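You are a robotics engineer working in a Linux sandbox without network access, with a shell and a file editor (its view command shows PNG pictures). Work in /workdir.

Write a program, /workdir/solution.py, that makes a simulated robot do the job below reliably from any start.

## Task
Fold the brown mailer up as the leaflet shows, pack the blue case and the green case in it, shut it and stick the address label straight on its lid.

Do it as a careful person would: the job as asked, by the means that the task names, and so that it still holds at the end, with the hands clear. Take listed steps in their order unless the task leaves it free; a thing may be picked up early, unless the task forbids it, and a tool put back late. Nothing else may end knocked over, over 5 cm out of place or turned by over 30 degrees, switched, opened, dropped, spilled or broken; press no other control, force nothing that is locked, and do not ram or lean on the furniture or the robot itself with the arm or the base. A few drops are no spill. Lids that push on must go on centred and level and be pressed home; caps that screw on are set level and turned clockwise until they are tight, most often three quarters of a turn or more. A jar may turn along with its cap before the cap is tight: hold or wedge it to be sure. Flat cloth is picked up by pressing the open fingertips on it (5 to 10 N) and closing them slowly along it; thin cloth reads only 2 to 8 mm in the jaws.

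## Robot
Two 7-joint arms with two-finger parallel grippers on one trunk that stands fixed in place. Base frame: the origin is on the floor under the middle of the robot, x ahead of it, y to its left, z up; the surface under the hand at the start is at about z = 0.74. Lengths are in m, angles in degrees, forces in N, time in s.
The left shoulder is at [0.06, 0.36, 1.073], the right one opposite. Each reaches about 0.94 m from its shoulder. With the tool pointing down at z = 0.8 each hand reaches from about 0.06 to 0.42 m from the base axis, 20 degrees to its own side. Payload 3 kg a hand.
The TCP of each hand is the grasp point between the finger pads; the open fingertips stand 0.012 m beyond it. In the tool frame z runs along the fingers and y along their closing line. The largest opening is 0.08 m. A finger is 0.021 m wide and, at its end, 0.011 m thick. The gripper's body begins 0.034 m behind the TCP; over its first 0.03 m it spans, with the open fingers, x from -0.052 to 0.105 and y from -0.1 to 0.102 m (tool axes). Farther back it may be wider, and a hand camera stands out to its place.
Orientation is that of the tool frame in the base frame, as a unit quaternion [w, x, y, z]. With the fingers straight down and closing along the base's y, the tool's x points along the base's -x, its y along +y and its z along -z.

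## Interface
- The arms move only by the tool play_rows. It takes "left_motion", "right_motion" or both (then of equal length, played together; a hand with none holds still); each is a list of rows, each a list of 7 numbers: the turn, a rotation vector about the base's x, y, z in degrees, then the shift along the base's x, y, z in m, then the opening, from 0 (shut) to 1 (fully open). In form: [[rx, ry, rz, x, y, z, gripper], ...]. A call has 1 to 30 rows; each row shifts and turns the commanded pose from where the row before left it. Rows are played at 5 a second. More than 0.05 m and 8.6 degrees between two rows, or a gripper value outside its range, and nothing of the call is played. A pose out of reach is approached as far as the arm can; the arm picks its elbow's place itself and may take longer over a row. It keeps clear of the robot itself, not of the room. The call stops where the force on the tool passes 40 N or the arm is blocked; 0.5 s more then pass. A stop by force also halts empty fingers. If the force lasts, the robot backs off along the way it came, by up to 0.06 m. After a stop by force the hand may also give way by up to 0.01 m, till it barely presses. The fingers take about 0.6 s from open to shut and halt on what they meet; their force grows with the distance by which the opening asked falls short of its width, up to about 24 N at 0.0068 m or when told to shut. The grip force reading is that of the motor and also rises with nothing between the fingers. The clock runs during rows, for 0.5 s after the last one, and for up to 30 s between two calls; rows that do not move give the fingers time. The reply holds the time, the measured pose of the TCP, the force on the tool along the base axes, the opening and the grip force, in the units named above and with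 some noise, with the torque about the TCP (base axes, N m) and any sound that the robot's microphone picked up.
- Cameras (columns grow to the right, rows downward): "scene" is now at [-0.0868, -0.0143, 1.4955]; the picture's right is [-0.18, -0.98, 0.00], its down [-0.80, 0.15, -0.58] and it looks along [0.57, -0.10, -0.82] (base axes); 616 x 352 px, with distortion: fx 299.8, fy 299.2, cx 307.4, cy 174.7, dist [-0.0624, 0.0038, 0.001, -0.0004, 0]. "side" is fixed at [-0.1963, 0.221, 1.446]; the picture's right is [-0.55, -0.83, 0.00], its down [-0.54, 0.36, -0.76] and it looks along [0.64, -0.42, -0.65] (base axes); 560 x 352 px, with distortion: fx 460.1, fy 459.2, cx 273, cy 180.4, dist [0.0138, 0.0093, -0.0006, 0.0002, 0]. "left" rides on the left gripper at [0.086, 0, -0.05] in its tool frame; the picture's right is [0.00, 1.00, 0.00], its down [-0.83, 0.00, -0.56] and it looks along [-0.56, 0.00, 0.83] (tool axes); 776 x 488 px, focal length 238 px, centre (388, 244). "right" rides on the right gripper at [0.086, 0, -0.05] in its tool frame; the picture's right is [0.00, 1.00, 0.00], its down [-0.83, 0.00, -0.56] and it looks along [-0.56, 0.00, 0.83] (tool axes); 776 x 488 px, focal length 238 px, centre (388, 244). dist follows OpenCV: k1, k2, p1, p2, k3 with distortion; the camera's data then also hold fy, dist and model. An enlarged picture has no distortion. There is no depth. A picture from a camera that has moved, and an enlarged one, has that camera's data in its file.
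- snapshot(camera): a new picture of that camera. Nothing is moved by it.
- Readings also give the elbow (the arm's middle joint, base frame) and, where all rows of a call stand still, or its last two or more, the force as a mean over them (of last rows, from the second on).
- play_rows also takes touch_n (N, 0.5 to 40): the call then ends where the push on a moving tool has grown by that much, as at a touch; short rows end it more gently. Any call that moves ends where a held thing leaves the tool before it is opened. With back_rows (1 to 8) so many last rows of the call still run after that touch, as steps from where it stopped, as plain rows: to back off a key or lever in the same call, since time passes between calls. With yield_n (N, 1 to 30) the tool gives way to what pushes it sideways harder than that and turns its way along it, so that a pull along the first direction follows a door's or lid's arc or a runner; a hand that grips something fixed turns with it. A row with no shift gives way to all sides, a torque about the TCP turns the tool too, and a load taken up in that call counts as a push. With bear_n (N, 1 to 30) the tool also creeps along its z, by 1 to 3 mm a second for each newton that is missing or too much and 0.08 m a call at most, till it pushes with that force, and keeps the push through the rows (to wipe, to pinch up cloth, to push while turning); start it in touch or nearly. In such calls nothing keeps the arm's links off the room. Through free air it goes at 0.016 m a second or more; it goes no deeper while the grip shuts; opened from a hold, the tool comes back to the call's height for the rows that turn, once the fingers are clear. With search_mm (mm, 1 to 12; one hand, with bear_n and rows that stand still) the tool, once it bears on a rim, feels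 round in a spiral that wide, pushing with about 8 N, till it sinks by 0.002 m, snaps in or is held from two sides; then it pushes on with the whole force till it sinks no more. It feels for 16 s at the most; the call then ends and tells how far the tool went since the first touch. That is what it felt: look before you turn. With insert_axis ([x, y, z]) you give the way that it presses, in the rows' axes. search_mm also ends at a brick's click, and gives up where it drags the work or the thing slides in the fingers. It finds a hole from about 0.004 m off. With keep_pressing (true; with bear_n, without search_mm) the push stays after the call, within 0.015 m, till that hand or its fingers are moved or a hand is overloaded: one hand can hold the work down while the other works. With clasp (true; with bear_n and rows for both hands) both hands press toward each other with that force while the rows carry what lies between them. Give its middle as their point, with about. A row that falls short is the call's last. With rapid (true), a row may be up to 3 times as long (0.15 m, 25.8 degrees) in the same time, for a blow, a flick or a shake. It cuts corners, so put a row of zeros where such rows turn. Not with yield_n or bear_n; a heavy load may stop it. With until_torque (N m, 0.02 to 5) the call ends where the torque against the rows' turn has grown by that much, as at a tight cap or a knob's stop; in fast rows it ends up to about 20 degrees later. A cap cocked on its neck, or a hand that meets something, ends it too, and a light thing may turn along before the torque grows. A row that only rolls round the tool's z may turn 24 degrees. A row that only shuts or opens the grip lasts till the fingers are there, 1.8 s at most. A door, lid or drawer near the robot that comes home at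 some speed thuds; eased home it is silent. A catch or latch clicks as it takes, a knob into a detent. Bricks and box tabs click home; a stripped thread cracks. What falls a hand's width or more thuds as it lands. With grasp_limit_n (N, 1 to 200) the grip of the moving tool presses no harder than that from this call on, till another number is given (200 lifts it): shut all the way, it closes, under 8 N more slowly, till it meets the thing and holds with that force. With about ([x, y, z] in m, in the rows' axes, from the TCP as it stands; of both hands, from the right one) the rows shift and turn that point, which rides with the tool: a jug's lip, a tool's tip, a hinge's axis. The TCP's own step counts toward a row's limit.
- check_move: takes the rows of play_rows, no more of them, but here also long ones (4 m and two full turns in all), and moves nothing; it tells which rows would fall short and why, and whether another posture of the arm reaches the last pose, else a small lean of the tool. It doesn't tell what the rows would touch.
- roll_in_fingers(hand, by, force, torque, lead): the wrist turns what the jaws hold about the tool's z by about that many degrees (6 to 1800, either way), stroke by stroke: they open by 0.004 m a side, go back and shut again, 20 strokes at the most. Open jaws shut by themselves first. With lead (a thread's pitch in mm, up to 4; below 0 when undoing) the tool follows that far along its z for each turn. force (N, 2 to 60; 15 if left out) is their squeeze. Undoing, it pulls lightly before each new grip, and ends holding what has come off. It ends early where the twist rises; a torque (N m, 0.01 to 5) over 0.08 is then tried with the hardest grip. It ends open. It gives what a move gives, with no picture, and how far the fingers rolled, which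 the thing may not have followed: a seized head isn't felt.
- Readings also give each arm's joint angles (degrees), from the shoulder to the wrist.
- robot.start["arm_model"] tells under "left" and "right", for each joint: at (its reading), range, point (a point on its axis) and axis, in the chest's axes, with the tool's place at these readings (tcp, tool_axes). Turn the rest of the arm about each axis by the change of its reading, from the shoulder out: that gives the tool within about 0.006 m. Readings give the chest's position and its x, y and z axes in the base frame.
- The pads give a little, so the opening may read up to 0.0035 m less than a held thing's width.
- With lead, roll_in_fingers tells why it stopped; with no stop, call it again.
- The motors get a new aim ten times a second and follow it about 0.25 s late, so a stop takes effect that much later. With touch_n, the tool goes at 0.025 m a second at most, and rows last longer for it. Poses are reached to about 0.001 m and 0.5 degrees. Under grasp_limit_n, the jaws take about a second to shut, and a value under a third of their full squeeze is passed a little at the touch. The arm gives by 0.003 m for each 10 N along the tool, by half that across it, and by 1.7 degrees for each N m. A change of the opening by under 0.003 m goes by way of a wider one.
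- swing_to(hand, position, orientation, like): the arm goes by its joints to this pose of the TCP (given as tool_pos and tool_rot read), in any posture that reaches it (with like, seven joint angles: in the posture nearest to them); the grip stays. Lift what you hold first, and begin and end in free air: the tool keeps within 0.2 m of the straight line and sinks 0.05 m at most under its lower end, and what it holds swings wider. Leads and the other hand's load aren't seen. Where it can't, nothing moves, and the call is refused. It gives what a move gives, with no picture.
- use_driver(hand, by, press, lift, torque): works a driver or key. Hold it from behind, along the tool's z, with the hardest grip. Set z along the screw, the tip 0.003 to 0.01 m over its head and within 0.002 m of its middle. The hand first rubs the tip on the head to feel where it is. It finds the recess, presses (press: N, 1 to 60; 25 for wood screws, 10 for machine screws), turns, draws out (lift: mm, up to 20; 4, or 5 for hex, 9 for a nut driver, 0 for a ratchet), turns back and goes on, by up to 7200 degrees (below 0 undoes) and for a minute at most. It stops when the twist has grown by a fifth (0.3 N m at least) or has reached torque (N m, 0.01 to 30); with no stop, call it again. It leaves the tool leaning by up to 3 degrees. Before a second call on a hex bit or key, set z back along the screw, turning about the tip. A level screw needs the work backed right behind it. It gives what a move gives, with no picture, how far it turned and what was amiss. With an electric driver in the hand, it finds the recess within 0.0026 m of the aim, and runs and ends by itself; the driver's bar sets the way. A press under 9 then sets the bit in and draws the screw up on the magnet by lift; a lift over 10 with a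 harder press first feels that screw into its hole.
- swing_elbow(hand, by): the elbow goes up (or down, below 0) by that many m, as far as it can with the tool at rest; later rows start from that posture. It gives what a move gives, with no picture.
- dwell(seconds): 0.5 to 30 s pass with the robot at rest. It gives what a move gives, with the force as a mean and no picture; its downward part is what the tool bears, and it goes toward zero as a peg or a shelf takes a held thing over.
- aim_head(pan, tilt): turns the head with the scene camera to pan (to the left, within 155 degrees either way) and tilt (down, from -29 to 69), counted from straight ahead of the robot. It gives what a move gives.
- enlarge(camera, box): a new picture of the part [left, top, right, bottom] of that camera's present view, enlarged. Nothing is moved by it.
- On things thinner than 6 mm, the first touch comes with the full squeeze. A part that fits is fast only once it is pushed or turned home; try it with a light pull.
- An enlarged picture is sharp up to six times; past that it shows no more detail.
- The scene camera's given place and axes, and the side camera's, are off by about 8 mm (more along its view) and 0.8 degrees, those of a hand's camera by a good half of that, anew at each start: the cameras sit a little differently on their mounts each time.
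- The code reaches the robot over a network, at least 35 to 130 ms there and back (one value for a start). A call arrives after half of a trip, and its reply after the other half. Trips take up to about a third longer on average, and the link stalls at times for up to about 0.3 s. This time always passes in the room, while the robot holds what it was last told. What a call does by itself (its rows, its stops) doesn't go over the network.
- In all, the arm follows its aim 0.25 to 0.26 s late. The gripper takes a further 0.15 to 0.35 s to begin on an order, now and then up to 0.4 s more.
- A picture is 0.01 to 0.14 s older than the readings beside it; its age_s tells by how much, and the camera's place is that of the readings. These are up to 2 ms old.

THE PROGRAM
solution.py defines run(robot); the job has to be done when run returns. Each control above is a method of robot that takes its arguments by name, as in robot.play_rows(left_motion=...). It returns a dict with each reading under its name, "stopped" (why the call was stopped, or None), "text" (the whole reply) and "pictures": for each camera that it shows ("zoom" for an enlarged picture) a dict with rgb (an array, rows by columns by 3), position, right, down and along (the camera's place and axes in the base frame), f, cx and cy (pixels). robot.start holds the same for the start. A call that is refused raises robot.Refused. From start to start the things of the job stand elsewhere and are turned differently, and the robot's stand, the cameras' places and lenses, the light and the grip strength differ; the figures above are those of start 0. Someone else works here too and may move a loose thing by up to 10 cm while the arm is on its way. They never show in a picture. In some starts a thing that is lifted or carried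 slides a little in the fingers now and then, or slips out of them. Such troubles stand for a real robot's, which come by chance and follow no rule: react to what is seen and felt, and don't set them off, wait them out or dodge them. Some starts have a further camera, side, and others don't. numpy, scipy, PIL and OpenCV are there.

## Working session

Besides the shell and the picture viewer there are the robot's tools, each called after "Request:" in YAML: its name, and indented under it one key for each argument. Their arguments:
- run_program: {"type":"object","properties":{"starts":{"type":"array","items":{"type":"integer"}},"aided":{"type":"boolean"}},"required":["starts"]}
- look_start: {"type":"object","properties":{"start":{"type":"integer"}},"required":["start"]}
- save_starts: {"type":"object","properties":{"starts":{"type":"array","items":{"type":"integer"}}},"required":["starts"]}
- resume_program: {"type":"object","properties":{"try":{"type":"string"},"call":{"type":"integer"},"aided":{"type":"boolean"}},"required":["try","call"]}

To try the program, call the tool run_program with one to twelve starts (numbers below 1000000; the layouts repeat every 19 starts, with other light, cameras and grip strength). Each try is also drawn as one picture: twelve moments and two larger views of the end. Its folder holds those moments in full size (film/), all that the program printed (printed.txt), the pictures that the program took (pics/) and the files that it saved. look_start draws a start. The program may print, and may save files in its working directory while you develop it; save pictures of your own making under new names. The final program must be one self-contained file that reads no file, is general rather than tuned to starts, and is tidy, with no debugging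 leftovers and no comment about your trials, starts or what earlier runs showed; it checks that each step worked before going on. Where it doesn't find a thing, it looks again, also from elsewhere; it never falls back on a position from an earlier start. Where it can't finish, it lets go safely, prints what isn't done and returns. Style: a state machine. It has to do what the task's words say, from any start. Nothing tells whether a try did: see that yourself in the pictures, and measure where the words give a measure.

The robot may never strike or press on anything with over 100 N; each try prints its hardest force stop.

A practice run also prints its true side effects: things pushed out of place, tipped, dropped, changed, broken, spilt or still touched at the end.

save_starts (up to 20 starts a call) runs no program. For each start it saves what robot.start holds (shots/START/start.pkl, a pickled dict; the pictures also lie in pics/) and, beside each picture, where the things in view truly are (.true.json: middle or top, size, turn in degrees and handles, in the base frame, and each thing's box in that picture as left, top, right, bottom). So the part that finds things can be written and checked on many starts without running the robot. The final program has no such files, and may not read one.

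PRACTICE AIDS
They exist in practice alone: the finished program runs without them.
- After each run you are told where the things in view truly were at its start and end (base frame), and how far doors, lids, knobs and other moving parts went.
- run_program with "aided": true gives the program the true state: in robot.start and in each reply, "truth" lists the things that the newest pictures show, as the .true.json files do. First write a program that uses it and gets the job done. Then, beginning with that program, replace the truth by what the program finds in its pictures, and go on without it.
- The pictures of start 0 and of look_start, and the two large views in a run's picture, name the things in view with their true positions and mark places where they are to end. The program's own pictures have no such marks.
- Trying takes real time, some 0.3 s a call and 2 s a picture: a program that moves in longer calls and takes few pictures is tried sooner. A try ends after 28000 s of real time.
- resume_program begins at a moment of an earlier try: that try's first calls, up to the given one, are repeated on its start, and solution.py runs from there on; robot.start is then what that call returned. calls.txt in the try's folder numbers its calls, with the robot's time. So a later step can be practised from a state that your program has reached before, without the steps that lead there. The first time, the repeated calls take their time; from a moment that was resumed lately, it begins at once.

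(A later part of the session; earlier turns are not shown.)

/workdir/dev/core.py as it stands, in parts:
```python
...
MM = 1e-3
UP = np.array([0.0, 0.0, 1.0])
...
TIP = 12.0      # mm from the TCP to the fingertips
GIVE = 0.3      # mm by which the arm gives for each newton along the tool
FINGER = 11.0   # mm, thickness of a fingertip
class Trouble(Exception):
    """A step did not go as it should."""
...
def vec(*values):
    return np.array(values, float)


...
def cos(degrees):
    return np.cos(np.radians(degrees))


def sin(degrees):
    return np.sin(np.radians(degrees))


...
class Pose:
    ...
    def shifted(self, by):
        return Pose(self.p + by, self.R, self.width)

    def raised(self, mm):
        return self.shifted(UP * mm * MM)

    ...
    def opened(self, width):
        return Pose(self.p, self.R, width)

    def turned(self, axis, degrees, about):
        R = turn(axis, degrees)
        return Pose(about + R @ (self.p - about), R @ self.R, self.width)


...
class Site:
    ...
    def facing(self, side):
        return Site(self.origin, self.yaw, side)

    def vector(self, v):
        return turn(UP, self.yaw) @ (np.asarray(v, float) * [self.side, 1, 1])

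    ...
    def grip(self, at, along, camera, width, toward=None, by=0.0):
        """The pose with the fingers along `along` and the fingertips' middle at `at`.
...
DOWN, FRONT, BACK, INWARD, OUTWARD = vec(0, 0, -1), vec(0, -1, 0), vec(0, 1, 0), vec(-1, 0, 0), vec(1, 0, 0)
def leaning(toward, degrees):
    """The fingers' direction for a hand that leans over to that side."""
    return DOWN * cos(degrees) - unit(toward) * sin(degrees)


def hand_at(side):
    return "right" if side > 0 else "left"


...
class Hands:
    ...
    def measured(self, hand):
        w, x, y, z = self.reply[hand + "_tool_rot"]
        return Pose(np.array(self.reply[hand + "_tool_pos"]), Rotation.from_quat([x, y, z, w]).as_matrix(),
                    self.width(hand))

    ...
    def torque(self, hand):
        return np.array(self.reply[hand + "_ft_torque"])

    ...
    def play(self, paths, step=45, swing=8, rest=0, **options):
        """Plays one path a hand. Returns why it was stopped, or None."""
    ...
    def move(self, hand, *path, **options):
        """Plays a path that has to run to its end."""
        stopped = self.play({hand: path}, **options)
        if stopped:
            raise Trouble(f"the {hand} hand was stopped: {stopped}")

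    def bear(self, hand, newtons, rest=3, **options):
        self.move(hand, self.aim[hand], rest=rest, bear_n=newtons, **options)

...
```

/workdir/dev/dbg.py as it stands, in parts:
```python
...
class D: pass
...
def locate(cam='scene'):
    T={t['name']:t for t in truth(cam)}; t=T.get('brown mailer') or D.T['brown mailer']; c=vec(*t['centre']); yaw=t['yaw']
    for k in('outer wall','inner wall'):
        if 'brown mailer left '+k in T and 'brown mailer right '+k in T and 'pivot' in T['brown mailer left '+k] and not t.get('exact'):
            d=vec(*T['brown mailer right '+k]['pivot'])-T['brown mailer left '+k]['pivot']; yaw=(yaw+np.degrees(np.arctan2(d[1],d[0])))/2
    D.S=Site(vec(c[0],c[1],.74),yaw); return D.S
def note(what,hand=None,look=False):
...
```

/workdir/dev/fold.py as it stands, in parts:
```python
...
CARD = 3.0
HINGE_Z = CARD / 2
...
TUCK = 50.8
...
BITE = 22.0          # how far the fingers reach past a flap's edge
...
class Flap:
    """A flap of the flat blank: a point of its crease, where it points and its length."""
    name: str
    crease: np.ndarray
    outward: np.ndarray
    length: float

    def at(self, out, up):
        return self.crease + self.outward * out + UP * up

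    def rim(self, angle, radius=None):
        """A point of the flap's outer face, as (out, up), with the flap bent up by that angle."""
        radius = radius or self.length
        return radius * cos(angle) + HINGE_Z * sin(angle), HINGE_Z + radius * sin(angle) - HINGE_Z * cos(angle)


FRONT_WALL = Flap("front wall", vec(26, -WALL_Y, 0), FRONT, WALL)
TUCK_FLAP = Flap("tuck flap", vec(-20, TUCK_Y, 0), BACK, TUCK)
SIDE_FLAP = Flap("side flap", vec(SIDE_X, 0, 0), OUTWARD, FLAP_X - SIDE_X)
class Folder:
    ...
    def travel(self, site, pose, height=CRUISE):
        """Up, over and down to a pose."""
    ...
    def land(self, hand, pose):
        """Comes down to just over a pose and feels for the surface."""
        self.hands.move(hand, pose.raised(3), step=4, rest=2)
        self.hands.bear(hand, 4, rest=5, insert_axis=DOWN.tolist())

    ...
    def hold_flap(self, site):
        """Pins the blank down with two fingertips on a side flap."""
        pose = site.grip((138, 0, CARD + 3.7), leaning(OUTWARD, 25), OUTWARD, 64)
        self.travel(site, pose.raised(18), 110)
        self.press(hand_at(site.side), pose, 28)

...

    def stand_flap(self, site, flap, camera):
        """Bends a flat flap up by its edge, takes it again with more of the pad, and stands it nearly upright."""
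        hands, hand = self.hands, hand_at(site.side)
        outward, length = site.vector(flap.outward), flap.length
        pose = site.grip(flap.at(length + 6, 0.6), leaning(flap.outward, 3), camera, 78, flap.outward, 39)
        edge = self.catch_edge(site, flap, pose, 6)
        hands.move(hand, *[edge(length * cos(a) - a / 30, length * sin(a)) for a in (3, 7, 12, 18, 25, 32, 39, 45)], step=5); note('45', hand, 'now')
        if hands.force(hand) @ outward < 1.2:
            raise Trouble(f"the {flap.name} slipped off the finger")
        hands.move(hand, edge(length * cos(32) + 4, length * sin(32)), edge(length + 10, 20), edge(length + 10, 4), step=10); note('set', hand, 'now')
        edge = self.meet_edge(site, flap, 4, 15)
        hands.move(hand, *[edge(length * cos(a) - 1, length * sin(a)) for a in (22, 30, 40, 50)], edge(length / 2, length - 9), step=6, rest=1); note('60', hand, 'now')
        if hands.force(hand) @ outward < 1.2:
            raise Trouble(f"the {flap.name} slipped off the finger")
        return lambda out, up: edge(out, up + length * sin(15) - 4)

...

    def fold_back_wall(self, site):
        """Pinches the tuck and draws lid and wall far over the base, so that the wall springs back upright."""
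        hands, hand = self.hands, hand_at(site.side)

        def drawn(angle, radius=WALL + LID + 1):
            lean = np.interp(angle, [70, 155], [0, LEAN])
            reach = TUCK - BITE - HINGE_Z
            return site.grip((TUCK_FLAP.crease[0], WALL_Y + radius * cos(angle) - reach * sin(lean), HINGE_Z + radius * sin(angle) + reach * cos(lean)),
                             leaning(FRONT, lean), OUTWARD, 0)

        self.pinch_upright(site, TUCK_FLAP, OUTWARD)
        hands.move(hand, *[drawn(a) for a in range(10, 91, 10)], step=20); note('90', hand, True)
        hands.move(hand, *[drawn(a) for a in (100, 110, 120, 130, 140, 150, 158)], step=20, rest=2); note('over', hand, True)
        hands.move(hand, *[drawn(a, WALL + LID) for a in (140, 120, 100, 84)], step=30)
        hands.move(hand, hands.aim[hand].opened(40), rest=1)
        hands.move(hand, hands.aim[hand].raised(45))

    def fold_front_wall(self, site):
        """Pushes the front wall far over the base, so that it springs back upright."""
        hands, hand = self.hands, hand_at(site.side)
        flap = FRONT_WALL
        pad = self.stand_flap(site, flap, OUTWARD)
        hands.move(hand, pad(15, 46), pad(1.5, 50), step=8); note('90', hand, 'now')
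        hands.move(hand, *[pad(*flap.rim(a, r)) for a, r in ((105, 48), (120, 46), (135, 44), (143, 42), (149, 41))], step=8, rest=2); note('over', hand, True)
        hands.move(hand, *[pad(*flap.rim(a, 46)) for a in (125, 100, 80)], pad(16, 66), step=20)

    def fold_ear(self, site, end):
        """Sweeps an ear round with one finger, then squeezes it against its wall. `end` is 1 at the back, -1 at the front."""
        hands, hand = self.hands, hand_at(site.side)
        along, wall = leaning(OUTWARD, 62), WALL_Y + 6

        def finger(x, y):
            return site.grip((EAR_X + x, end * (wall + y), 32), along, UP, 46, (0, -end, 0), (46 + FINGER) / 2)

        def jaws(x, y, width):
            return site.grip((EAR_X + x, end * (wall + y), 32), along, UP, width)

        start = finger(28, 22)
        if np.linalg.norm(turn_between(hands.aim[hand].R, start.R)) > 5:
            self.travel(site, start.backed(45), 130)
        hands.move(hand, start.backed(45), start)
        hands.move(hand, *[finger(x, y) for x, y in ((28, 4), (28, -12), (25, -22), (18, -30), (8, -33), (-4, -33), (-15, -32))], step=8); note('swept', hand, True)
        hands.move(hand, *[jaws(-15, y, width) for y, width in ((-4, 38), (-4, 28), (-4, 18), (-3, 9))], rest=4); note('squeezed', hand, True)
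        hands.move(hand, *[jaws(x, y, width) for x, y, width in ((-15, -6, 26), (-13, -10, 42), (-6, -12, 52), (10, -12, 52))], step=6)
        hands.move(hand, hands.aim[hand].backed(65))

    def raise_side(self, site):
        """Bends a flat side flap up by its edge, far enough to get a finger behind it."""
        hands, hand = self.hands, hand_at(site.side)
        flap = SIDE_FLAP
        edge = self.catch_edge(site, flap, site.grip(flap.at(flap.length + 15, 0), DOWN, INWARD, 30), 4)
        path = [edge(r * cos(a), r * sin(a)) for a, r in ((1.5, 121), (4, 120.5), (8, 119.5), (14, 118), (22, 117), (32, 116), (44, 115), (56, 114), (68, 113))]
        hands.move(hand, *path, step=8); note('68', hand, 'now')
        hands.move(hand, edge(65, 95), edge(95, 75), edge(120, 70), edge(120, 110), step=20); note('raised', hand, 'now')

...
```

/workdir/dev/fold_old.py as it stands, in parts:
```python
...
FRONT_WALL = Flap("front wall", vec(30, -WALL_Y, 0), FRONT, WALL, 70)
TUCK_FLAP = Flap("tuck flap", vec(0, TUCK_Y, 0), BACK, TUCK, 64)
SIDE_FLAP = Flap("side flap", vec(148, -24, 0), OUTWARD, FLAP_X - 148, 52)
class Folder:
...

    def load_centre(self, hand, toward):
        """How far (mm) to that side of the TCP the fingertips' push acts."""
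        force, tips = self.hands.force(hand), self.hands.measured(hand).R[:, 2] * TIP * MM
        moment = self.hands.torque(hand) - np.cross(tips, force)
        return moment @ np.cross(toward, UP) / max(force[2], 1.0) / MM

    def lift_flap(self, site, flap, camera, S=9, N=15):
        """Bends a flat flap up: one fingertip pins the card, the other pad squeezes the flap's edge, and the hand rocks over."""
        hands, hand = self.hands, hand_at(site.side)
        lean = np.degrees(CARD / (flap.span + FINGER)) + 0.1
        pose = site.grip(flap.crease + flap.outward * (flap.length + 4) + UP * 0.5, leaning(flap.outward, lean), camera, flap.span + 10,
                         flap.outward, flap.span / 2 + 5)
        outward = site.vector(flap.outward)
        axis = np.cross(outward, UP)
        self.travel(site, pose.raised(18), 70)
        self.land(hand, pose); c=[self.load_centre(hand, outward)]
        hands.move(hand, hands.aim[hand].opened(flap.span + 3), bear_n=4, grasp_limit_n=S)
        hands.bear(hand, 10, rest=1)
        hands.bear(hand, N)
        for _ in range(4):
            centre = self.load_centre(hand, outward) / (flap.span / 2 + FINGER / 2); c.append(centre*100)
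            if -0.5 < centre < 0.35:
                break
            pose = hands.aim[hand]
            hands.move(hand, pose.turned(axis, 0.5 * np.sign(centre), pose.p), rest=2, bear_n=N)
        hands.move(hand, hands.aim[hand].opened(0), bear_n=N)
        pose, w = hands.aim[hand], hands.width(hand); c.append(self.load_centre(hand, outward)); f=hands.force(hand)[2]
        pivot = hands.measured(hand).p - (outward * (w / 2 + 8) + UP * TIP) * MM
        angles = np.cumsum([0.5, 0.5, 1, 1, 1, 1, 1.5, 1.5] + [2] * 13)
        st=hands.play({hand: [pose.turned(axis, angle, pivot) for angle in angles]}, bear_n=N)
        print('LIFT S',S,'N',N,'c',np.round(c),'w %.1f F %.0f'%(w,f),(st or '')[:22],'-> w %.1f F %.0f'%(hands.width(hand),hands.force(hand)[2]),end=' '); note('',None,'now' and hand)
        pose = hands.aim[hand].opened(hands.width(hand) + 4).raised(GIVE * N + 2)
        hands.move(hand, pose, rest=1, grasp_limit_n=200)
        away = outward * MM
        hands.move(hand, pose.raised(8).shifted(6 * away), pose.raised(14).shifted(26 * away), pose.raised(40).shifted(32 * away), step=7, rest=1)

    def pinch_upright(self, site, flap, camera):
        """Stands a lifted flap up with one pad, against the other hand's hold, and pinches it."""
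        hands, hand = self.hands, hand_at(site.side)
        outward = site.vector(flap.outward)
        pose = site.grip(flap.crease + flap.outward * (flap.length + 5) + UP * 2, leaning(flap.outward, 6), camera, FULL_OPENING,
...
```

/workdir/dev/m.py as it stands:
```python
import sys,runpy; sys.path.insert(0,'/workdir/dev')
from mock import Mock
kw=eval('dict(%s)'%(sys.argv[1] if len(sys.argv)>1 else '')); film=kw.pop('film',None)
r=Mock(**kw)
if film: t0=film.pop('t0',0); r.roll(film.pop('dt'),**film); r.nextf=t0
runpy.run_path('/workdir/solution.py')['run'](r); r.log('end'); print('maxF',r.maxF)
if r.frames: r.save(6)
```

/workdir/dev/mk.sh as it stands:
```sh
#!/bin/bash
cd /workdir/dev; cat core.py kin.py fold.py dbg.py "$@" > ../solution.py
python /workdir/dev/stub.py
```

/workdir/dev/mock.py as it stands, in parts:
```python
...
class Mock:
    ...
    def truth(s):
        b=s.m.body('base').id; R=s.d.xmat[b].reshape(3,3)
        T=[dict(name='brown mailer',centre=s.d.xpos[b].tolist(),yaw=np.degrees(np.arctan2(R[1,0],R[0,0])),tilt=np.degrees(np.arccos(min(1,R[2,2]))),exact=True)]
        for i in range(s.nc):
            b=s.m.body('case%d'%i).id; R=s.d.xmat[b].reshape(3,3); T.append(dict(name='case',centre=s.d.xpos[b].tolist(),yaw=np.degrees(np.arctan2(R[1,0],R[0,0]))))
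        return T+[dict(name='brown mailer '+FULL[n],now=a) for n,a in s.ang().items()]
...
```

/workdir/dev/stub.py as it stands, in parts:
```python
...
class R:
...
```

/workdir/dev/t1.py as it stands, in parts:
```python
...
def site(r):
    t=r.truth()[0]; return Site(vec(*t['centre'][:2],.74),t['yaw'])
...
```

```bash
cd /workdir; cat runs/033*/printed.txt runs/034*/printed.txt runs/035*/printed.txt | cut -c1-220
```

```text
LIFT S 9 N 15 c [72. 23.  6.] w 67.2 F 15  -> w 61.5 F 20 right lid wing 39.3 set 15.1 moved [ 1.5 -1.7] t 26.2
LIFT S 6 N 10 c [44. 18. -2.] w 54.0 F 8  -> w 14.8 F 6 right back ear 0.4 set 0.4 moved [6.1 0.5] t 49.6
LIFT S 6 N 10 c [ 64.  29. -23.] w 39.4 F 8  -> w 24.3 F 9 right front ear 5.3 set 5.3 moved [-9.7  1.7] t 73.3
LIFT S 9 N 15 c [36. 14.  9.] w 67.4 F 12  -> w 64.5 F 22 right inner wall 18.8 set 2.9 moved [-1.  -0.2] t 97.0
LIFT S 9 N 15 c [72. 24. -4.] w 60.8 F 14  -> w 54.8 F 21 left front ear 43.7 set 17.2 moved [2.7 1.7] t 121.2
LIFT S 6 N 10 c [ 51.  12. -23.] w 46.0 F 8  -> w 0.0 F 3 left inner wall 0.5 set 0.5 moved [-7.5  1.3] t 144.8
LIFT S 9 N 15 c [ 51.  16. -13.] w 57.4 F 13  -> w 55.0 F 19 tuck flap 33.0 set 11.0 moved [-1.2 -7.5] t 169.5
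LIFT S 9 N 15 c [41. 23.  2.] w 63.5 F 14  -> w 60.6 F 24 front wall 31.2 set 10.3 moved [0.2 3.2] t 194.0
LIFT S 9 N 18 c [33. 29. 14.] w 54.6 F 16  -> w 53.3 F 26          t=20  | liw=22 lwt=12 @[1. 0. 2.] -0 0
set      t=24  | liw=5 lwt=1 @[-2. -4.  2.] -0 0
LIFT S 9 N 18 c [44. 40. -1. -7.] w 51.3 F 16  -> w 50.1 F 27          t=47  | riw=28 rwt=6 liw=5 @[-1.  1.  2.] 0 0
set      t=52  | riw=8 liw=5 lwt=1 @[-2. -0.  2.] 0 0
TROUBLE the right hand was stopped: stopped in row 1 (right hand): the force on the tool passed its limit at 40 N (the readings are from after the stop); the commanded pose is now the measured one ["right joints allow a 
trouble  t=65 l p[-273.3  -41.1  144.9] e[0. 0. 0.] F[ 0.7 -0.4 -0.9] T[ 2.4 -1.5 -1. ] w57.2 
trouble  t=65 r p[ 29.3 -67.7  13.6] e[0. 0. 0.] F[-0.3  0.9  0.1] T[-2.4  1.5 -3. ] w72.8  | riw=8 liw=5 @[-0.  1.  2.] 0 0
LIFT S 9 N 15 c [49. 31.  6.] w 51.1 F 13  -> w 49.5 F 21          t=20  | liw=27 lwt=7 @[2. 1. 2.] -0 0
set      t=24  | liw=7 @[ 1. -1.  2.] -0 0
LIFT S 9 N 15 c [38. 67. 12.  0.] w 54.6 F 14  -> w 52.6 F 24          t=48  | riw=24 rwt=11 liw=7 @[2. 0. 2.] 0 0
set      t=52  | riw=5 liw=7 @[ 2. -1.  2.] 0 0
LIFT S 9 N 15 c [24. 20.  6.] w 70.3 F 14  -> w 46.0 F 8          t=73  | fw=7 riw=5 liw=7 @[-1. -5.  1.] -1 0
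set      t=76  | fw=7 riw=5 liw=7 @[-0. -7.  2.] -1 0
LIFT S 9 N 15 c [ 38.  -0. -11.] w 64.7 F 14  -> w 0.0 F 9          t=98  | liw=7 @[-2. 18.  2.] -0 0
set      t=102  | liw=7 @[-1. 17.  2.] -0 0
hold     t=112 l p[-178.9   -1.6   14.9] e[ 1.1 -1.6  7.1] F[-1.9 -8.3 23.6] T[-20.7   3.8  -2. ] w51.4 
pad      t=122 r p[  2.5 206.6  16.1] e[ 2.5 -1.9 -2. ] F[1.1 3.5 2.1] T[16.8 -4.8 -9. ] w69.5  | liw=4 lwt=-3 @[ 0. -1.  2.] 0 0
mid      t=126 r p[  0.2 199.7  33.3] e[ 0.2 -3.8 -2.8] F[0.1 0.3 0.1] T[ 8.4  3.3 -3. ] w52.9  | liw=4 lwt=-3 @[ 1. -3.  2.] -1 0
end      t=128 r p[  1.1 188.5  38.2] e[ 1.1 -2.7 -2.6] F[ 0.4 -0.5 -0.2] T[-1.9 -0.5  3. ] w16.8  | liw=4 lwt=-3 @[ 1. -3.  2.] -1 0
pinch    t=129 r p[  1.3 188.7  38. ] e[ 1.3 -2.5 -2.8] F[-0.7  0.4  0.1] T[-1.  -0.3  1. ] w0.0  | liw=4 lwt=-3 @[ 1. -3.  2.] -1 0
90       t=134 r p[  1.4  38.1 182.6] e[ 1.4 -3.1 -3.2] F[0.4 0.3 0.4] T[-2.1 -3.7 -3. ] w0.0  | liw=4 lwt=-3 fw=7 @[ 1. -2.  2.] -1 0
over     t=138 r p[  -0.2 -111.8   87.7] e[-0.2 -2.8 -3.3] F[0.6 0.3 0.4] T[-2.2  0.4  1. ] w0.0  | liw=4 lwt=-3 fw=7 @[ 1. -2.  2.] -1 0
BACK     t=143 r p[  2.3  49.  224.5] e[ 2.3 -3.2 -3.6] F[-0.2  0.4  0.4] T[-0.4 -2.2 -1. ] w39.9  | liw=4 lwt=-3 fw=7 @[ 1. -2.  2.] -1 0
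TROUBLE the right hand was stopped: stopped in row 15 (left hand): the force on the tool passed its limit at 40 N (the readings are from after the stop) (forearm on the other arm); the commanded pose is now the measured 
trouble  t=146 l p[-180.5   -1.5   14.7] e[0. 0. 0.] F[-1.5  0.   0.7] T[-2.2  0.4  2. ] w51.5 
trouble  t=146 r p[  28.3 -123.   223.9] e[0. 0. 0.] F[ 2.5 -0.2  0.2] T[-1.4 12.1 -5. ] w0.0  | liw=4 lwt=-3 fw=7 @[-1.  1.  2.] -0 0
LIFT S 9 N 15 c [40. 43. -1.  0.] w 54.8 F 13  -> w 53.5 F 22          t=23  | liw=22 lwt=13 @[1. 0. 2.] -0 0
set      t=27  | liw=5 lwt=1 @[ 0. -1.  2.] -0 0
LIFT S 9 N 15 c [45. 96.  4.  1.] w 53.3 F 14  -> w 52.0 F 24          t=53  | riw=22 rwt=12 liw=5 @[0. 0. 2.] 0 0
set      t=58  | riw=5 rwt=1 liw=5 @[ 1. -1.  2.] 0 0
LIFT S 9 N 15 c [44. 53. 23. -3.] w 71.1 F 13  -> w 65.3 F 22          t=82  | fw=44 riw=5 liw=5 @[-1.  1.  1.] -0 0
set      t=87  | fw=17 liw=5 riw=5 @[-0. -2.  2.] -0 0
LIFT S 9 N 15 c [ 44.  12. -12.] w 57.7 F 11  -> w 0.0 F 10          t=109  | tuck=1 liw=5 @[1. 8. 2.] 0 0
set      t=113  | tuck=1 liw=5 @[1. 8. 2.] 0 0
hold     t=124 l p[-177.5    0.3   15.1] e[2.5 0.3 6.8] F[-3.4 -7.5 22.6] T[-15.8   1.2  -5. ] w52.1 
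pad      t=134 r p[  1.5 209.2  14.7] e[ 1.5  0.7 -3.4] F[3.2 5.6 1.9] T[10.9 -2.4 -9. ] w65.7  | liw=3 tuck=1 lwt=-3 @[ 0. -2.  2.] 0 0
mid      t=137 r p[  3.3 206.1  33.5] e[ 3.3  2.7 -2.6] F[ 4.6 10.9 -0.4] T[ 18.2  -6.8 -17. ] w66.1  | liw=3 tuck=5 lwt=-3 lid=4 bw=1 @[-0. -3.  2.] -1 0
end      t=140 r p[ -1.  186.9  38.7] e[-1.  -4.3 -2.1] F[ 1.1 -0.   0.1] T[-2.2 -3.6 -3. ] w53.4  | liw=3 lwt=-3 tuck=8 @[-1. -5.  2.] -1 0
pinch    t=142 r p[ -1.2 187.1  38.6] e[-1.2 -4.1 -2.2] F[ 0.1 -0.8  0.9] T[ 4.9  1.2 -1. ] w0.0  | liw=3 lwt=-3 tuck=8 @[-1. -5.  2.] -1 0
90       t=146 r p[ -3.5  35.  183.5] e[-3.5 -6.1 -2.3] F[-0.6  0.6 -0.1] T[-1.7 -1.5 -1. ] w0.0  | liw=3 lwt=-3 fw=17 @[-1. -5.  2.] -1 0
over     t=150 r p[  -1.3 -112.6   89. ] e[-1.3 -3.6 -2. ] F[-0.1  0.7  0.8] T[-1.9 -0.5  0. ] w0.0  | liw=3 lwt=-3 fw=17 @[-1. -5.  2.] -1 0
BACK     t=155 r p[ -1.   49.4 224.2] e[-1.  -2.7 -3.9] F[-0.4 -0.2  1.6] T[-1.  -0.2 -3. ] w40.0  | liw=3 lwt=-3 fw=17 @[-1. -4.  2.] -1 0
TROUBLE the right hand was stopped: stopped in row 16 (left hand): the force on the tool passed its limit at 40 N (the readings are from after the stop) (forearm on the other arm); the commanded pose is now the measured 
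trouble  t=160 l p[-179.1    1.4   14.8] e[0. 0. 0.] F[-0.6  0.2  0.8] T[ 2.5 -1.4  2. ] w52.1 
trouble  t=160 r p[  25.2 -122.6  220.9] e[0. 0. 0.] F[0.3 0.4 0.5] T[-2.6 -1.7 -3. ] w0.2  | liw=3 lwt=-3 fw=17 @[0. 0. 2.] 0 0
```

```bash
cd /workdir/dev; cp fold.py fold_v2.py; python - <<'E'
s=open('fold.py').read()
a=s.index('    def stand_flap'); b=s.index('    def fold_back_wall')
new='''    def load_centre(self, hand, toward):
        """How far (mm) to that side of the TCP the fingertips' push acts."""
        force, tips = self.hands.force(hand), self.hands.measured(hand).R[:, 2] * TIP * MM
        moment = self.hands.torque(hand) - np.cross(tips, force)
        return moment @ np.cross(toward, UP) / max(force[2], 1.0) / MM

    def rock_flap(self, site, flap, camera):
        """Creases a flap: one fingertip pins the card, the other pad squeezes the flap's edge, and the hand rocks over."""
        hands, hand = self.hands, hand_at(site.side)
        lean = np.degrees(CARD / (flap.span + FINGER)) + 0.1
        pose = site.grip(flap.at(flap.length + 4, 0.5), leaning(flap.outward, lean), camera, flap.span + 10, flap.outward, flap.span / 2 + 5)
        outward = site.vector(flap.outward)
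        axis = np.cross(outward, UP)
        self.travel(site, pose.raised(18), 70)
        self.land(hand, pose); c=[]
        hands.move(hand, hands.aim[hand].opened(flap.span + 3), bear_n=4, grasp_limit_n=9)
        hands.bear(hand, 10, rest=1)
        hands.bear(hand, 15)
        for _ in range(4):
            centre = self.load_centre(hand, outward) / (flap.span / 2 + FINGER / 2); c.append(centre*100)
            if -0.5 < centre < 0.35:
                break
            pose = hands.aim[hand]
            hands.move(hand, pose.turned(axis, 0.5 * np.sign(centre), pose.p), rest=2, bear_n=15)
        hands.move(hand, hands.aim[hand].opened(0), bear_n=15)
        pose, width = hands.aim[hand], hands.width(hand); c.append(self.load_centre(hand, outward)); note('sq%s'%np.round(c),hand)
        pivot = hands.measured(hand).p - (outward * (width / 2 + 8) + UP * TIP) * MM
        angles = np.cumsum([0.5, 0.5, 1, 1, 1, 1, 1.5, 1.5] + [2] * 13)
        stopped = hands.play({hand: [pose.turned(axis, angle, pivot) for angle in angles]}, bear_n=15); note('rocked', hand, 'now')
        slipped = stopped or hands.width(hand) < width - 12
        pose = hands.aim[hand].opened(hands.width(hand) + 4).raised(GIVE * 15 + 2)
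        hands.move(hand, pose, rest=1, grasp_limit_n=200)
        away = outward * MM
        hands.move(hand, pose.raised(8).shifted(6 * away), pose.raised(14).shifted(26 * away), pose.raised(40).shifted(32 * away), step=7, rest=1); note('set', None, hand)
        if slipped:
            raise Trouble(f"the {flap.name} slipped off the finger")

    def take_flap(self, site, flap, camera):
        """Slides a finger under a creased flap, pinches it and stands it upright."""
        hands, hand = self.hands, hand_at(site.side)
        lean, bite = 25, 14

        def jaws(angle, lean, width):
            along = leaning(flap.outward, lean)
            return site.grip(flap.at(*flap.rim(angle)) + along * bite, along, camera, width, flap.outward, width / 2)

        start = jaws(20, lean, 46)
        outside = start.shifted(site.vector(flap.outward) * 10 * MM)
        self.travel(site, outside.raised(15), 70)
        hands.move(hand, outside, start, step=5); note('under', hand, 'now')
        hands.move(hand, *[jaws(a, lean, w) for a, w in ((20, 38), (21, 30), (22, 23), (24, 17), (28, 13), (34, 10), (41, 7), (49, 4), (57, 2), (65, 0))], step=4, rest=2); note('taken', hand, 'now')
        upright = site.grip(flap.at(0, HINGE_Z + flap.length - bite + 2), DOWN, camera, 0)
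        hands.move(hand, upright, step=4, swing=4, rest=1); note('upright', hand, 'now')
        if not 0.5 < hands.width(hand) < 5:
            raise Trouble(f"the {flap.name} is not between the fingers")

    def drop_flap(self, site, flap):
        hands, hand = self.hands, hand_at(site.side)
        pose, outward = hands.aim[hand], site.vector(flap.outward)
        hands.move(hand, *[pose.opened(width).shifted(outward * (width / 2 - 2) * MM) for width in (8, 16, 24, 32, 40, 50)], rest=1)
        hands.move(hand, hands.aim[hand].raised(30), step=15); note('loose', hand, 'now')

    def pinch_upright(self, site, flap, camera):
        """Stands a creased flap up with one pad, against the other hand's hold, and pinches it."""
        hands, hand = self.hands, hand_at(site.side)
        length = flap.length

        def pad(out, up, width=60):
            return site.grip(flap.at(out, up), DOWN, camera, width, flap.outward, width / 2)

        self.travel(site, pad(length + 6, 20), 90)
        hands.move(hand, pad(length + 6, 4), pad(length - 2, 4), step=5); note('pad', hand, 'now')
        hands.move(hand, *[pad(length * cos(a) - 1, length * sin(a) - low) for a, low in ((26, 14), (34, 14), (42, 14), (50, 15), (60, 18))], step=5); note('60', hand, 'now')
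        hands.move(hand, *[pad(out, length - BITE, width) for out, width in ((17, 52), (13, 44), (9, 36), (6, 28), (4, 20), (3, 12), (1, 2))], step=6)
        hands.move(hand, hands.aim[hand].opened(0), rest=1); note('pinch', hand, 'now')
        if not 0.5 < hands.width(hand) < 5:
            raise Trouble(f"the {flap.name} is not between the fingers")

'''
s=s[:a]+new+s[b:]
a=s.index('    def fold_front_wall'); b=s.index('    def fold_ear')
s=s[:a]+'''    def fold_front_wall(self, site):
        """Pushes the half-raised front wall far over the base, so that it springs back upright."""
        hands, hand = self.hands, hand_at(site.side)
        flap = FRONT_WALL

        def pad(out, up):
            return site.grip(flap.at(out, up), DOWN, OUTWARD, 0, BACK, FINGER)

        def tip(angle, radius):
            return pad(*flap.rim(angle, radius))

        self.travel(site, tip(40, 50).shifted(site.vector(FRONT) * 15 * MM), 90)
        hands.move(hand, *[tip(a, r) for a, r in ((45, 44), (60, 44), (75, 45), (90, 46))], step=8); note('90', hand, 'now')
        hands.move(hand, *[tip(a, r) for a, r in ((105, 46), (120, 46), (135, 44), (143, 42), (149, 41))], step=8, rest=2); note('over', hand, 'now')
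        hands.move(hand, *[tip(a, 46) for a in (125, 100, 80)], pad(16, 66), step=20)

'''+s[b:]
s=s.replace('''    length: float

    def at''','''    length: float
    span: float = 70.0  # between the fingers that crease it

    def at''').replace('BACK, TUCK)','BACK, TUCK, 64)')
s=s.replace('''((1.5, 121), (4, 120.5), (8, 119.5), (14, 118), (22, 117), (32, 116), (44, 115), (56, 114), (68, 113))]''','''((1.5, 121), (4, 120.5), (8, 120), (14, 119.5), (22, 119), (30, 118.5), (38, 118))]''')
s=s.replace('''edge(65, 95), edge(95, 75), edge(120, 70), edge(120, 110), step=20''','''edge(106, 60), edge(118, 40), edge(134, 35), edge(134, 60), step=15''')
open('fold.py','w').write(s)
E
cat > e21.py <<'E'
LEAN=10
def here(side=1): truth('right' if side>0 else 'left'); return locate('scene').facing(side)
def tries(H,f,side,*a,n=4):
    for k in range(n):
        try: return f(here(side),*a)
        except Trouble as e:
            print('RETRY',str(e)[:120]); h=hand_at(side); H.move(h,H.aim[h].raised(30))
    raise Trouble('gave up')
def main(H,F,S):
    for k in range(2): tries(H,F.rock_flap,1,FRONT_WALL,OUTWARD)
    tries(H,F.take_flap,1,FRONT_WALL,OUTWARD,n=1); F.drop_flap(D.S,FRONT_WALL)
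    for k in range(2): tries(H,F.rock_flap,1,TUCK_FLAP,OUTWARD)
    H.move('right',H.aim['right'].raised(80).shifted(vec(-.1,-.1,0)))
    F.hold_flap(here(-1))
    tries(H,F.fold_front_wall,1,n=1); note('FRONT','right',True)
    tries(H,F.fold_back_wall,1,n=2); note('BACK','right',True)
E
./mk.sh e21.py; cd ..; time python dev/m.py "c=(.5,0),yaw=-90,edge=.3,film=dict(dt=1,t0=30,az=-90,el=10,size=.3,at=(.45,0,.8))" 2>&1 | cut -c1-200
```

```text
stub ok 27 ["TROUBLE gave up ['']"]
rocked     t=14 fw=8(29) | at -13.6 0.1 z0.0 yaw0.0 tilt0  | Rfin-table:7 Rfin-base:11 Rpad-fw:6 Rbod-bw:3
set        t=18 fw=8 | at -14.2 0.1 z0.0 yaw0.0 tilt0  | Rbod-bw:3
RETRY the front wall slipped off the finger
rocked     t=34 fw=14(38) | at -19.4 0.3 z0.1 yaw0.1 tilt0  | Rfin-table:7 Rfin-base:11 Rpad-fw:6 Rbod-bw:2
set        t=37 fw=14 | at -19.7 0.3 z0.0 yaw0.1 tilt0  | Rbod-bw:2
RETRY the front wall slipped off the finger
rocked     t=54 fw=15(39) | at -23.8 0.6 z0.0 yaw0.1 tilt0  | Rfin-table:9 Rfin-base:15 Rpad-fw:12 Rfin-fw:2 Rbod-base:4
set        t=57 fw=15 | at -24.7 0.6 z0.0 yaw0.1 tilt0  | Rbod-base:4
RETRY the front wall slipped off the finger
rocked     t=73 fw=15(40) | at -29.2 0.9 z0.0 yaw0.2 tilt0  | Rfin-table:8 Rfin-base:9 Rpad-fw:11 Rfin-fw:1 Rbod-bw:4
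set        t=77 fw=15 | at -30.0 0.9 z0.0 yaw0.2 tilt0  | Rbod-bw:4
RETRY the front wall slipped off the finger
TROUBLE gave up ['']
trouble    t=77 fw=15 | at -30.0 0.9 z0.0 yaw0.2 tilt0  | 
end        t=77 fw=15 | at -30.0 0.9 z0.0 yaw0.2 tilt0  | 
maxF 16.40026844416368
real	0m59.941s
user	0m59.580s
sys	0m0.415s
```

Request:
run_program:
  starts: [8]
  aided: true

```text
start 8: the program ran to its end; ended at 267 s after 170 calls; force stops 1, the hardest at 40 N; side effects: order box flap is still touched; order box left inner is still touched; picture: runs/038_start8/film.png
truly, at the start (base frame, m): brown mailer middle [0.528, -0.121, 0.741], turned -104.0 degrees; case middle [0.734, 0.2, 0.748], turned 80.0 degrees; brown mailer inside top [0.532, -0.122, 0.743], turned -104.0 degrees; case middle [0.669, 0.064, 0.748], turned -111.0 degrees; address label middle [0.65, -0.473, 0.815], turned -63.0 degrees; brown mailer left inner wall middle [0.571, 0.051, 0.741], turned to -0.0 degrees (shut 90.0, open 0.0); guide pin middle [0.54, 0.315, 0.792], turned -90.0 degrees; brown mailer left wall top middle [0.563, 0.02, 0.741], turned to -0.0 degrees (shut 90.0, open 0.0); small black plate middle [0.655, 0.325, 0.76], turned -90.0 degrees; guide pin middle [0.49, 0.315, 0.792], turned -90.0 degrees; brown mailer left outer wall middle [0.555, -0.011, 0.741], turned to -0.0 degrees (shut 90.0, open 0.0); brown mailer left back ear middle [0.623, -0.042, 0.741], turned to 0.0 degrees (shut 90.0, open 0.0); pin block middle [0.515, 0.315, 0.752], turned -90.0 degrees; brown mailer right inner wall middle [0.486, -0.292, 0.741], turned to -0.0 degrees (shut 90.0, open 0.0); brown mailer right wall top middle [0.494, -0.261, 0.741], turned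 to -0.0 degrees (shut 90.0, open 0.0); brown mailer right back ear middle [0.575, -0.235, 0.741], turned to 0.0 degrees (shut 90.0, open 0.0)
truly, at the end (base frame, m): brown mailer middle [0.596, -0.138, 0.742], turned -95.0 degrees; case middle [0.734, 0.2, 0.748], turned 80.0 degrees; brown mailer inside top [0.6, -0.138, 0.744], turned -95.0 degrees; case middle [0.684, 0.065, 0.748], turned -95.0 degrees; address label middle [0.65, -0.473, 0.815], turned -63.0 degrees; brown mailer left wall top middle [0.61, 0.006, 0.742], turned to -0.2 degrees (shut 90.0, open 0.0); brown mailer tuck flap middle [0.784, -0.156, 0.795], turned to 74.3 degrees (shut 90.0, open 0.0); brown mailer left inner wall middle [0.613, 0.038, 0.742], turned to 0.8 degrees (shut 90.0, open 0.0); brown mailer left outer wall middle [0.606, -0.026, 0.742], turned to 0.0 degrees (shut 90.0, open 0.0); brown mailer lid middle [0.741, -0.152, 0.76], turned to 6.9 degrees (shut 90.0, open 0.0); brown mailer left front ear middle [0.55, -0.033, 0.767], turned to -1.1 degrees (shut 90.0, open 0.0); brown mailer left back ear middle [0.678, -0.046, 0.746], turned to 0.4 degrees (shut 90.0, open 0.0); brown mailer left lid wing middle [0.749, -0.059, 0.76], turned to 1.2 degrees (shut 90.0, open 0.0); brown mailer back wall middle [0.67, -0.145, 0.746], turned to 6.2 degrees (shut 90.0, open 0.0); brown mailer right lid wing middle [0.731, -0.244, 0.76], turned to 0.6 degrees (shut 90.0, open 0.0); brown mailer front wall middle [0.541, -0.132, 0.769], turned to 70.5 degrees (shut 90.0, open 0.0)
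truly, parts that move: brown mailer left inner wall turns from 90 (shut) to 0 (open) degrees: -0 at the start, -0 to -0 on the way, -0 at the end; brown mailer left wall top turns from 90 (shut) to 0 (open) degrees: -0 at the start, -0 to -0 on the way, -0 at the end; brown mailer left outer wall turns from 90 (shut) to 0 (open) degrees: -0 at the start, -0 to -0 on the way, -0 at the end; brown mailer left back ear turns from 90 (shut) to 0 (open) degrees: 0 at the start, 0 to 0 on the way, 0 at the end; brown mailer right inner wall turns from 90 (shut) to 0 (open) degrees: -0 at the start, -0 to -0 on the way, -0 at the end; brown mailer right wall top turns from 90 (shut) to 0 (open) degrees: -0 at the start, -0 to -0 on the way, -0 at the end; brown mailer right back ear turns from 90 (shut) to 0 (open) degrees: 0 at the start, 0 to 0 on the way, 0 at the end; brown mailer front wall turns from 90 (shut) to 0 (open) degrees: 0 at the start, 0 to 0 on the way, 0 at the end
 5.3] F[ 2.  -5.6 17.3] T[-54.1 -10.8   6. ] w50.5  | tuck=67 llw=1 @[-0.  4.  2.] 0 0
set      t=221  | tuck=31 llw=1 @[1. 0. 2.] 0 0
travel   t=228 l p[-143.5   -0.4  121.9] e[-0.5 -0.4 -0.1] F[0.5 0.3 0. ] T[ 0.4 -3.  -2. ] w64.3 q[ 21  31  10 111  34  34 -96] elbow[ 27.  27. 130.] 
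hold     t=236 l p[-143.1    1.3   17.6] e[-0.   1.3  8. ] F[-2.  -8.5 26.7] T[-26.9  13.8  -1. ] w64.3 
travel   t=240 r p[  25.9 -110.7  102.6] e[-0.1  0.2  0.6] F[-0.6  0.3  0.1] T[ 1.9  1.2 -2. ] w0.1 q[ 26  12   2 144  -1  24 -55] elbow[ 19. -30. 136.] 
90       t=244 r p[ 24.4 -58.5  60.6] e[-1.6 -0.4  1.1] F[-0.8 -3.   2.3] T[1.9 1.2 5. ] w0.1  | liw=1 fw=81 llw=1 @[-1.  7.  2.] 1 0
over     t=247 r p[ 24.9 -20.4  39.9] e[-1.1  1.8  4. ] F[-0.7  0.1  8.3] T[8.7 3.1 6. ] w0.1  | fw=138 liw=1 lfe=-3 rfe=-3 @[-1.  7.  1.] 1 0
FRONT    t=249 r p[ 25.9 -74.6  77.2] e[-0.1 -2.  -0.8] F[-1.  -0.5 -0.4] T[ 0.1 -1.   0. ] w0.1  | liw=1 fw=71 lfe=-1 rfe=-1 llw=1 @[-1.  7.  2.] 1 0
RETRY the right hand was stopped: stopped (left hand): the force on the tool passed its limit at 40 N (the readings are from a
travel   t=257 r p[-19.8 217.8 101.1] e[ 0.2 -0.2 -0.9] F[ 0.  -0.2  0.4] T[-0.2  2.   1. ] w59.9 q[ 15  63   3  54  -3  64 -66] elbow[ 37. -28. 114.] 
pad      t=260 r p[-20.2 210.7  16.5] e[-0.2  0.7  0.5] F[-0.1  0.3  0.4] T[-1.  -0.1  1. ] w59.9  | tuck=31 liw=1 lfe=-1 llw=1 fw=71 @[0. 0. 2.] 0 0
60       t=262 r p[-18.9 188.6  39.2] e[1.1 3.  1.2] F[1.6 2.9 1. ] T[-1.  -0.1  1. ] w59.7  | tuck=58 liw=1 lfe=-1 llw=1 fw=71 @[ 0. -1.  2.] 0 0
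RETRY the right hand was stopped: stopped in row 7 (right hand): the held thing left the tool; the commanded pose is now the m
TROUBLE the right hand was stopped: stopped in row 1 (right hand): the held thing left the tool; the commanded pose is now the measured one ["right joints allow a turn about the tool's z of: [200.0, -160.0]", 'stops so far: 1, the hardest at 40 N', 'stopped in row 1 (right hand): the held thing left the tool; the commanded pose is now the measured one']
trouble  t=267 l p[-141.8   -1.1   18.5] e[0. 0. 0.] F[-0.3 -0.2  0.1] T[ 0.  0. -3.] w64.0 ['stopped in row 7 (right hand): the held thing left the tool; the commanded pose is now the measured oneclock: 267.2', 'stopped in row 1 (right hand): the held thing left the tool; the commanded pose is now the measured one']
trouble  t=267 r p[-20.4 191.2  70.4] e[0. 0. 0.] F[-0.4  1.1 -1.1] T[-4.7  6.5  2. ] w3.2  | tuck=74 lid=7 lfe=-1 llw=1 bw=6 fw=70 @[5. 2. 2.] 1 1
```

```bash
cd /workdir; cut -c1-230 runs/038*/printed.txt | head -42; sed -n 150,175p runs/038*/calls.txt | cut -c1-330
```

```text
travel   t=3 r p[ 25.9 -69.1  82.1] e[-0.1 -1.   0.1] F[-0.1 -0.4  0.2] T[ 1.   0.2 -3. ] w80.0 q[ 29  14   1 146  -6  19 -40] elbow[ 20. -28. 136.] 
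sq[69. 18.  7.] t=20 r p[ 25.9 -68.3  13.4] e[-0.1 -0.3  4.1] F[ 0.2 -3.6 13.5] T[-12.6  -3.1   2. ] w72.5 
rocked   t=25 r p[ 24.7 -51.9  34.3] e[-1.3  4.9  2.8] F[-0.7  4.7 16.7] T[64.5  1.6  3. ] w60.7  | fw=15 @[-2. -1.  1.] -0 0
set      t=29  | fw=15 @[-1. -3.  1.] -0 0
travel   t=33 r p[ 26.2 -68.7  82. ] e[ 0.2 -0.6  0. ] F[-0.7 -0.1 -0.5] T[ 1.5 -1.7 -1. ] w80.0 q[ 30  14   1 146  -6  19 -40] elbow[ 19. -28. 136.] 
sq[ 60.   9. -13.] t=48 r p[ 26.1 -66.7  13.7] e[0.1 1.3 3.8] F[ 0.  -3.4 12.6] T[13.1  1.2  0. ] w70.2 
rocked   t=53 r p[ 24.5 -50.7  33.3] e[-1.5  6.7  2.6] F[-0.1  4.4 20. ] T[73.2  4.   2. ] w60.1  | fw=61 @[-1. -0.  1.] -1 0
set      t=58  | fw=28 @[-1.  4.  2.] 0 0
travel   t=63 r p[ 25.7 -88.2  81.9] e[-0.3  0.7 -0.1] F[ 0.2 -0.4  0.5] T[-0.2 -3.2  0. ] w46.1 q[ 28  13   2 146 -84  17  35] elbow[ 19. -29. 136.] 
under    t=65 r p[ 25.9 -79.1  27.6] e[-0.1 -0.2 -0.2] F[-0.5  0.7 -0.2] T[-1.2  0.7 -2. ] w46.1  | fw=28 @[0. 0. 2.] -0 0
taken    t=69 r p[ 26.3 -70.6  50.9] e[ 0.3  0.1 -0.7] F[ 0.2 -0.4  1.6] T[19.4  0.7 -5. ] w2.5  | fw=60 bw=3 @[-0. -2.  4.] -0 3
upright  t=72 r p[ 24.5 -43.8  59.8] e[-1.5  1.8  0.3] F[ 0.4 -1.   0.4] T[15.3 13.1  0. ] w2.5  | fw=84 bw=4 @[-0.  2.  5.] -0 5
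loose    t=75 r p[ 26.7 -67.4  89.5] e[ 0.7  1.2 -0. ] F[-0.3 -0.1 -0.1] T[-2.4  1.5  2. ] w49.9  | fw=42 @[ 0. 33.  2.] 5 0
travel   t=80 r p[-20.  210.3  82.5] e[0.  0.8 0.5] F[-0.3  0.5 -0.1] T[-1.  -0.2 -1. ] w74.0 q[ 15  54   4  71  -2  57 -63] elbow[ 35. -28. 119.] 
sq[31. -8.] t=95 r p[-20.8 212.2  12.6] e[-0.8  2.8  3.6] F[-0.1  1.1 12.4] T[-8.6 -3.4 -1. ] w61.2 
rocked   t=100 r p[-21.9 199.7  24.9] e[-1.9 -2.3  3. ] F[ 1.  -4.5 11.9] T[-55.4  -7.9  -7. ] w27.7  |  @[ 1. 11.  2.] 1 0
set      t=104  |  @[ 1. 10.  1.] 1 0
RETRY the tuck flap slipped off the finger
travel   t=109 r p[-19.9 208.6  82.6] e[ 0.1 -0.9  0.6] F[-0.7 -0.3  0. ] T[ 1.   0.1 -4. ] w73.9 q[ 15  56   2  68  -1  58 -65] elbow[ 36. -28. 118.] 
sq[ 30. -11.] t=123 r p[-20.6 211.   13.9] e[-0.6  1.6  3.4] F[ 1.4  0.4 11.7] T[-12.4  -4.8  -4. ] w63.1 
rocked   t=128 r p[-21.9 198.1  24.4] e[-1.9 -4.4  1.3] F[-1.4 -3.1 11.3] T[-71.4  -2.3 -18. ] w25.8  |  @[ 0. 13.  1.] 0 0
set      t=132  |  @[ 1. 11.  2.] 0 0
RETRY the tuck flap slipped off the finger
travel   t=137 r p[-20.2 209.2  81.6] e[-0.2 -0.3 -0.4] F[ 0.3  1.2 -0.8] T[-3.7 -2.5 -3. ] w74.1 q[ 16  60   1  62   0  61 -66] elbow[ 36. -27. 116.] 
sq[ 37. -20. -22.] t=155 r p[-20.7 211.   14.2] e[-0.7  1.6  4. ] F[-1.2  1.5 13.4] T[-27.9  -2.8   0. ] w60.4 
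rocked   t=160 r p[-21.7 197.2  25.2] e[-1.7 -5.   1.5] F[ 0.8 -4.3 12.8] T[-64.   -4.7  -2. ] w29.6  | tuck=4 llw=1 @[-0. 10.  2.] 1 0
set      t=164  | tuck=4 llw=1 @[-0.  9.  2.] 1 0
RETRY the tuck flap slipped off the finger
travel   t=169 r p[-19.6 209.5  82.6] e[ 0.4 -0.1  0.6] F[-0.6  0.3  0.6] T[ 1.   0.1 -1. ] w73.8 q[ 16  62   0  57   0  63 -67] elbow[ 36. -27. 115.] 
sq[ 11. -14.] t=183 r p[-20.7 211.9  14.6] e[-0.7  2.5  3.5] F[-0.4  0.7 12.1] T[-16.6  -4.1   2. ] w60.7 
rocked   t=188 r p[-21.  198.4  31.9] e[-1.  -1.9  5.2] F[ 1.7 -4.3 18.4] T[-77.6   0.4   2. ] w56.0  | tuck=47 llw=1 @[-1. -0.  2.] 0 0
set      t=192  | tuck=19 llw=1 @[-0. -4.  2.] 0 0
travel   t=196 r p[-19.8 209.7  82.2] e[0.2 0.1 0.2] F[ 0.1  0.  -0.2] T[0.6 3.1 1. ] w74.0 q[ 16  61   0  59   1  62 -67] elbow[ 36. -27. 115.] 
sq[ 14. -17.] t=212 r p[-21.5 211.3  13. ] e[-1.5  1.9  3.5] F[-1.   4.1 11.8] T[-15.8  -3.   -1. ] w61.6 
rocked   t=217 r p[-21.7 197.8  32.2] e[-1.7 -1.6  5.3] F[ 2.  -5.6 17.3] T[-54.1 -10.8   6. ] w50.5  | tuck=67 llw=1 @[-0.  4.  2.] 0 0
set      t=221  | tuck=31 llw=1 @[1. 0. 2.] 0 0
travel   t=228 l p[-143.5   -0.4  121.9] e[-0.5 -0.4 -0.1] F[0.5 0.3 0. ] T[ 0.4 -3.  -2. ] w64.3 q[ 21  31  10 111  34  34 -96] elbow[ 27.  27. 130.] 
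hold     t=236 l p[-143.1    1.3   17.6] e[-0.   1.3  8. ] F[-2.  -8.5 26.7] T[-26.9  13.8  -1. ] w64.3 
travel   t=240 r p[  25.9 -110.7  102.6] e[-0.1  0.2  0.6] F[-0.6  0.3  0.1] T[ 1.9  1.2 -2. ] w0.1 q[ 26  12   2 144  -1  24 -55] elbow[ 19. -30. 136.] 
90       t=244 r p[ 24.4 -58.5  60.6] e[-1.6 -0.4  1.1] F[-0.8 -3.   2.3] T[1.9 1.2 5. ] w0.1  | liw=1 fw=81 llw=1 @[-1.  7.  2.] 1 0
over     t=247 r p[ 24.9 -20.4  39.9] e[-1.1  1.8  4. ] F[-0.7  0.1  8.3] T[8.7 3.1 6. ] w0.1  | fw=138 liw=1 lfe=-3 rfe=-3 @[-1.  7.  1.] 1 0
FRONT    t=249 r p[ 25.9 -74.6  77.2] e[-0.1 -2.  -0.8] F[-1.  -0.5 -0.4] T[ 0.1 -1.   0. ] w0.1  | liw=1 fw=71 lfe=-1 rfe=-1 llw=1 @[-1.  7.  2.] 1 0
150 246.8 s play_rows
151 247.0 s snapshot
152 248.7 s play_rows
153 248.8 s snapshot
154 249.0 s enlarge
155 249.1 s snapshot
156 249.3 s snapshot
157 250.9 s play_rows
158 252.9 s swing_to
159 253.7 s play_rows
160 253.8 s snapshot
161 254.0 s snapshot
162 256.7 s swing_to
163 257.8 s play_rows
164 259.7 s play_rows
165 259.8 s snapshot
166 262.4 s play_rows
167 262.6 s snapshot
168 265.9 s play_rows
169 267.2 s play_rows
170 267.4 s enlarge
```

```bash
cd /workdir; ls runs/038*/film runs/038*/pics | head -30
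```

```text
runs/038_start8/film:
00_0s.png
01_13s.png
02_36s.png
03_55s.png
04_75s.png
05_95s.png
06_123s.png
07_155s.png
08_188s.png
09_217s.png
10_249s.png
11_267s.png

runs/038_start8/pics:
000_left.json
000_left.png
000_right.json
000_right.png
000_scene.json
000_scene.png
000_side.json
000_side.png
001_scene.json
001_scene.png
002_right.json
002_right.png
003_scene.json
003_scene.png
017_right.json
```

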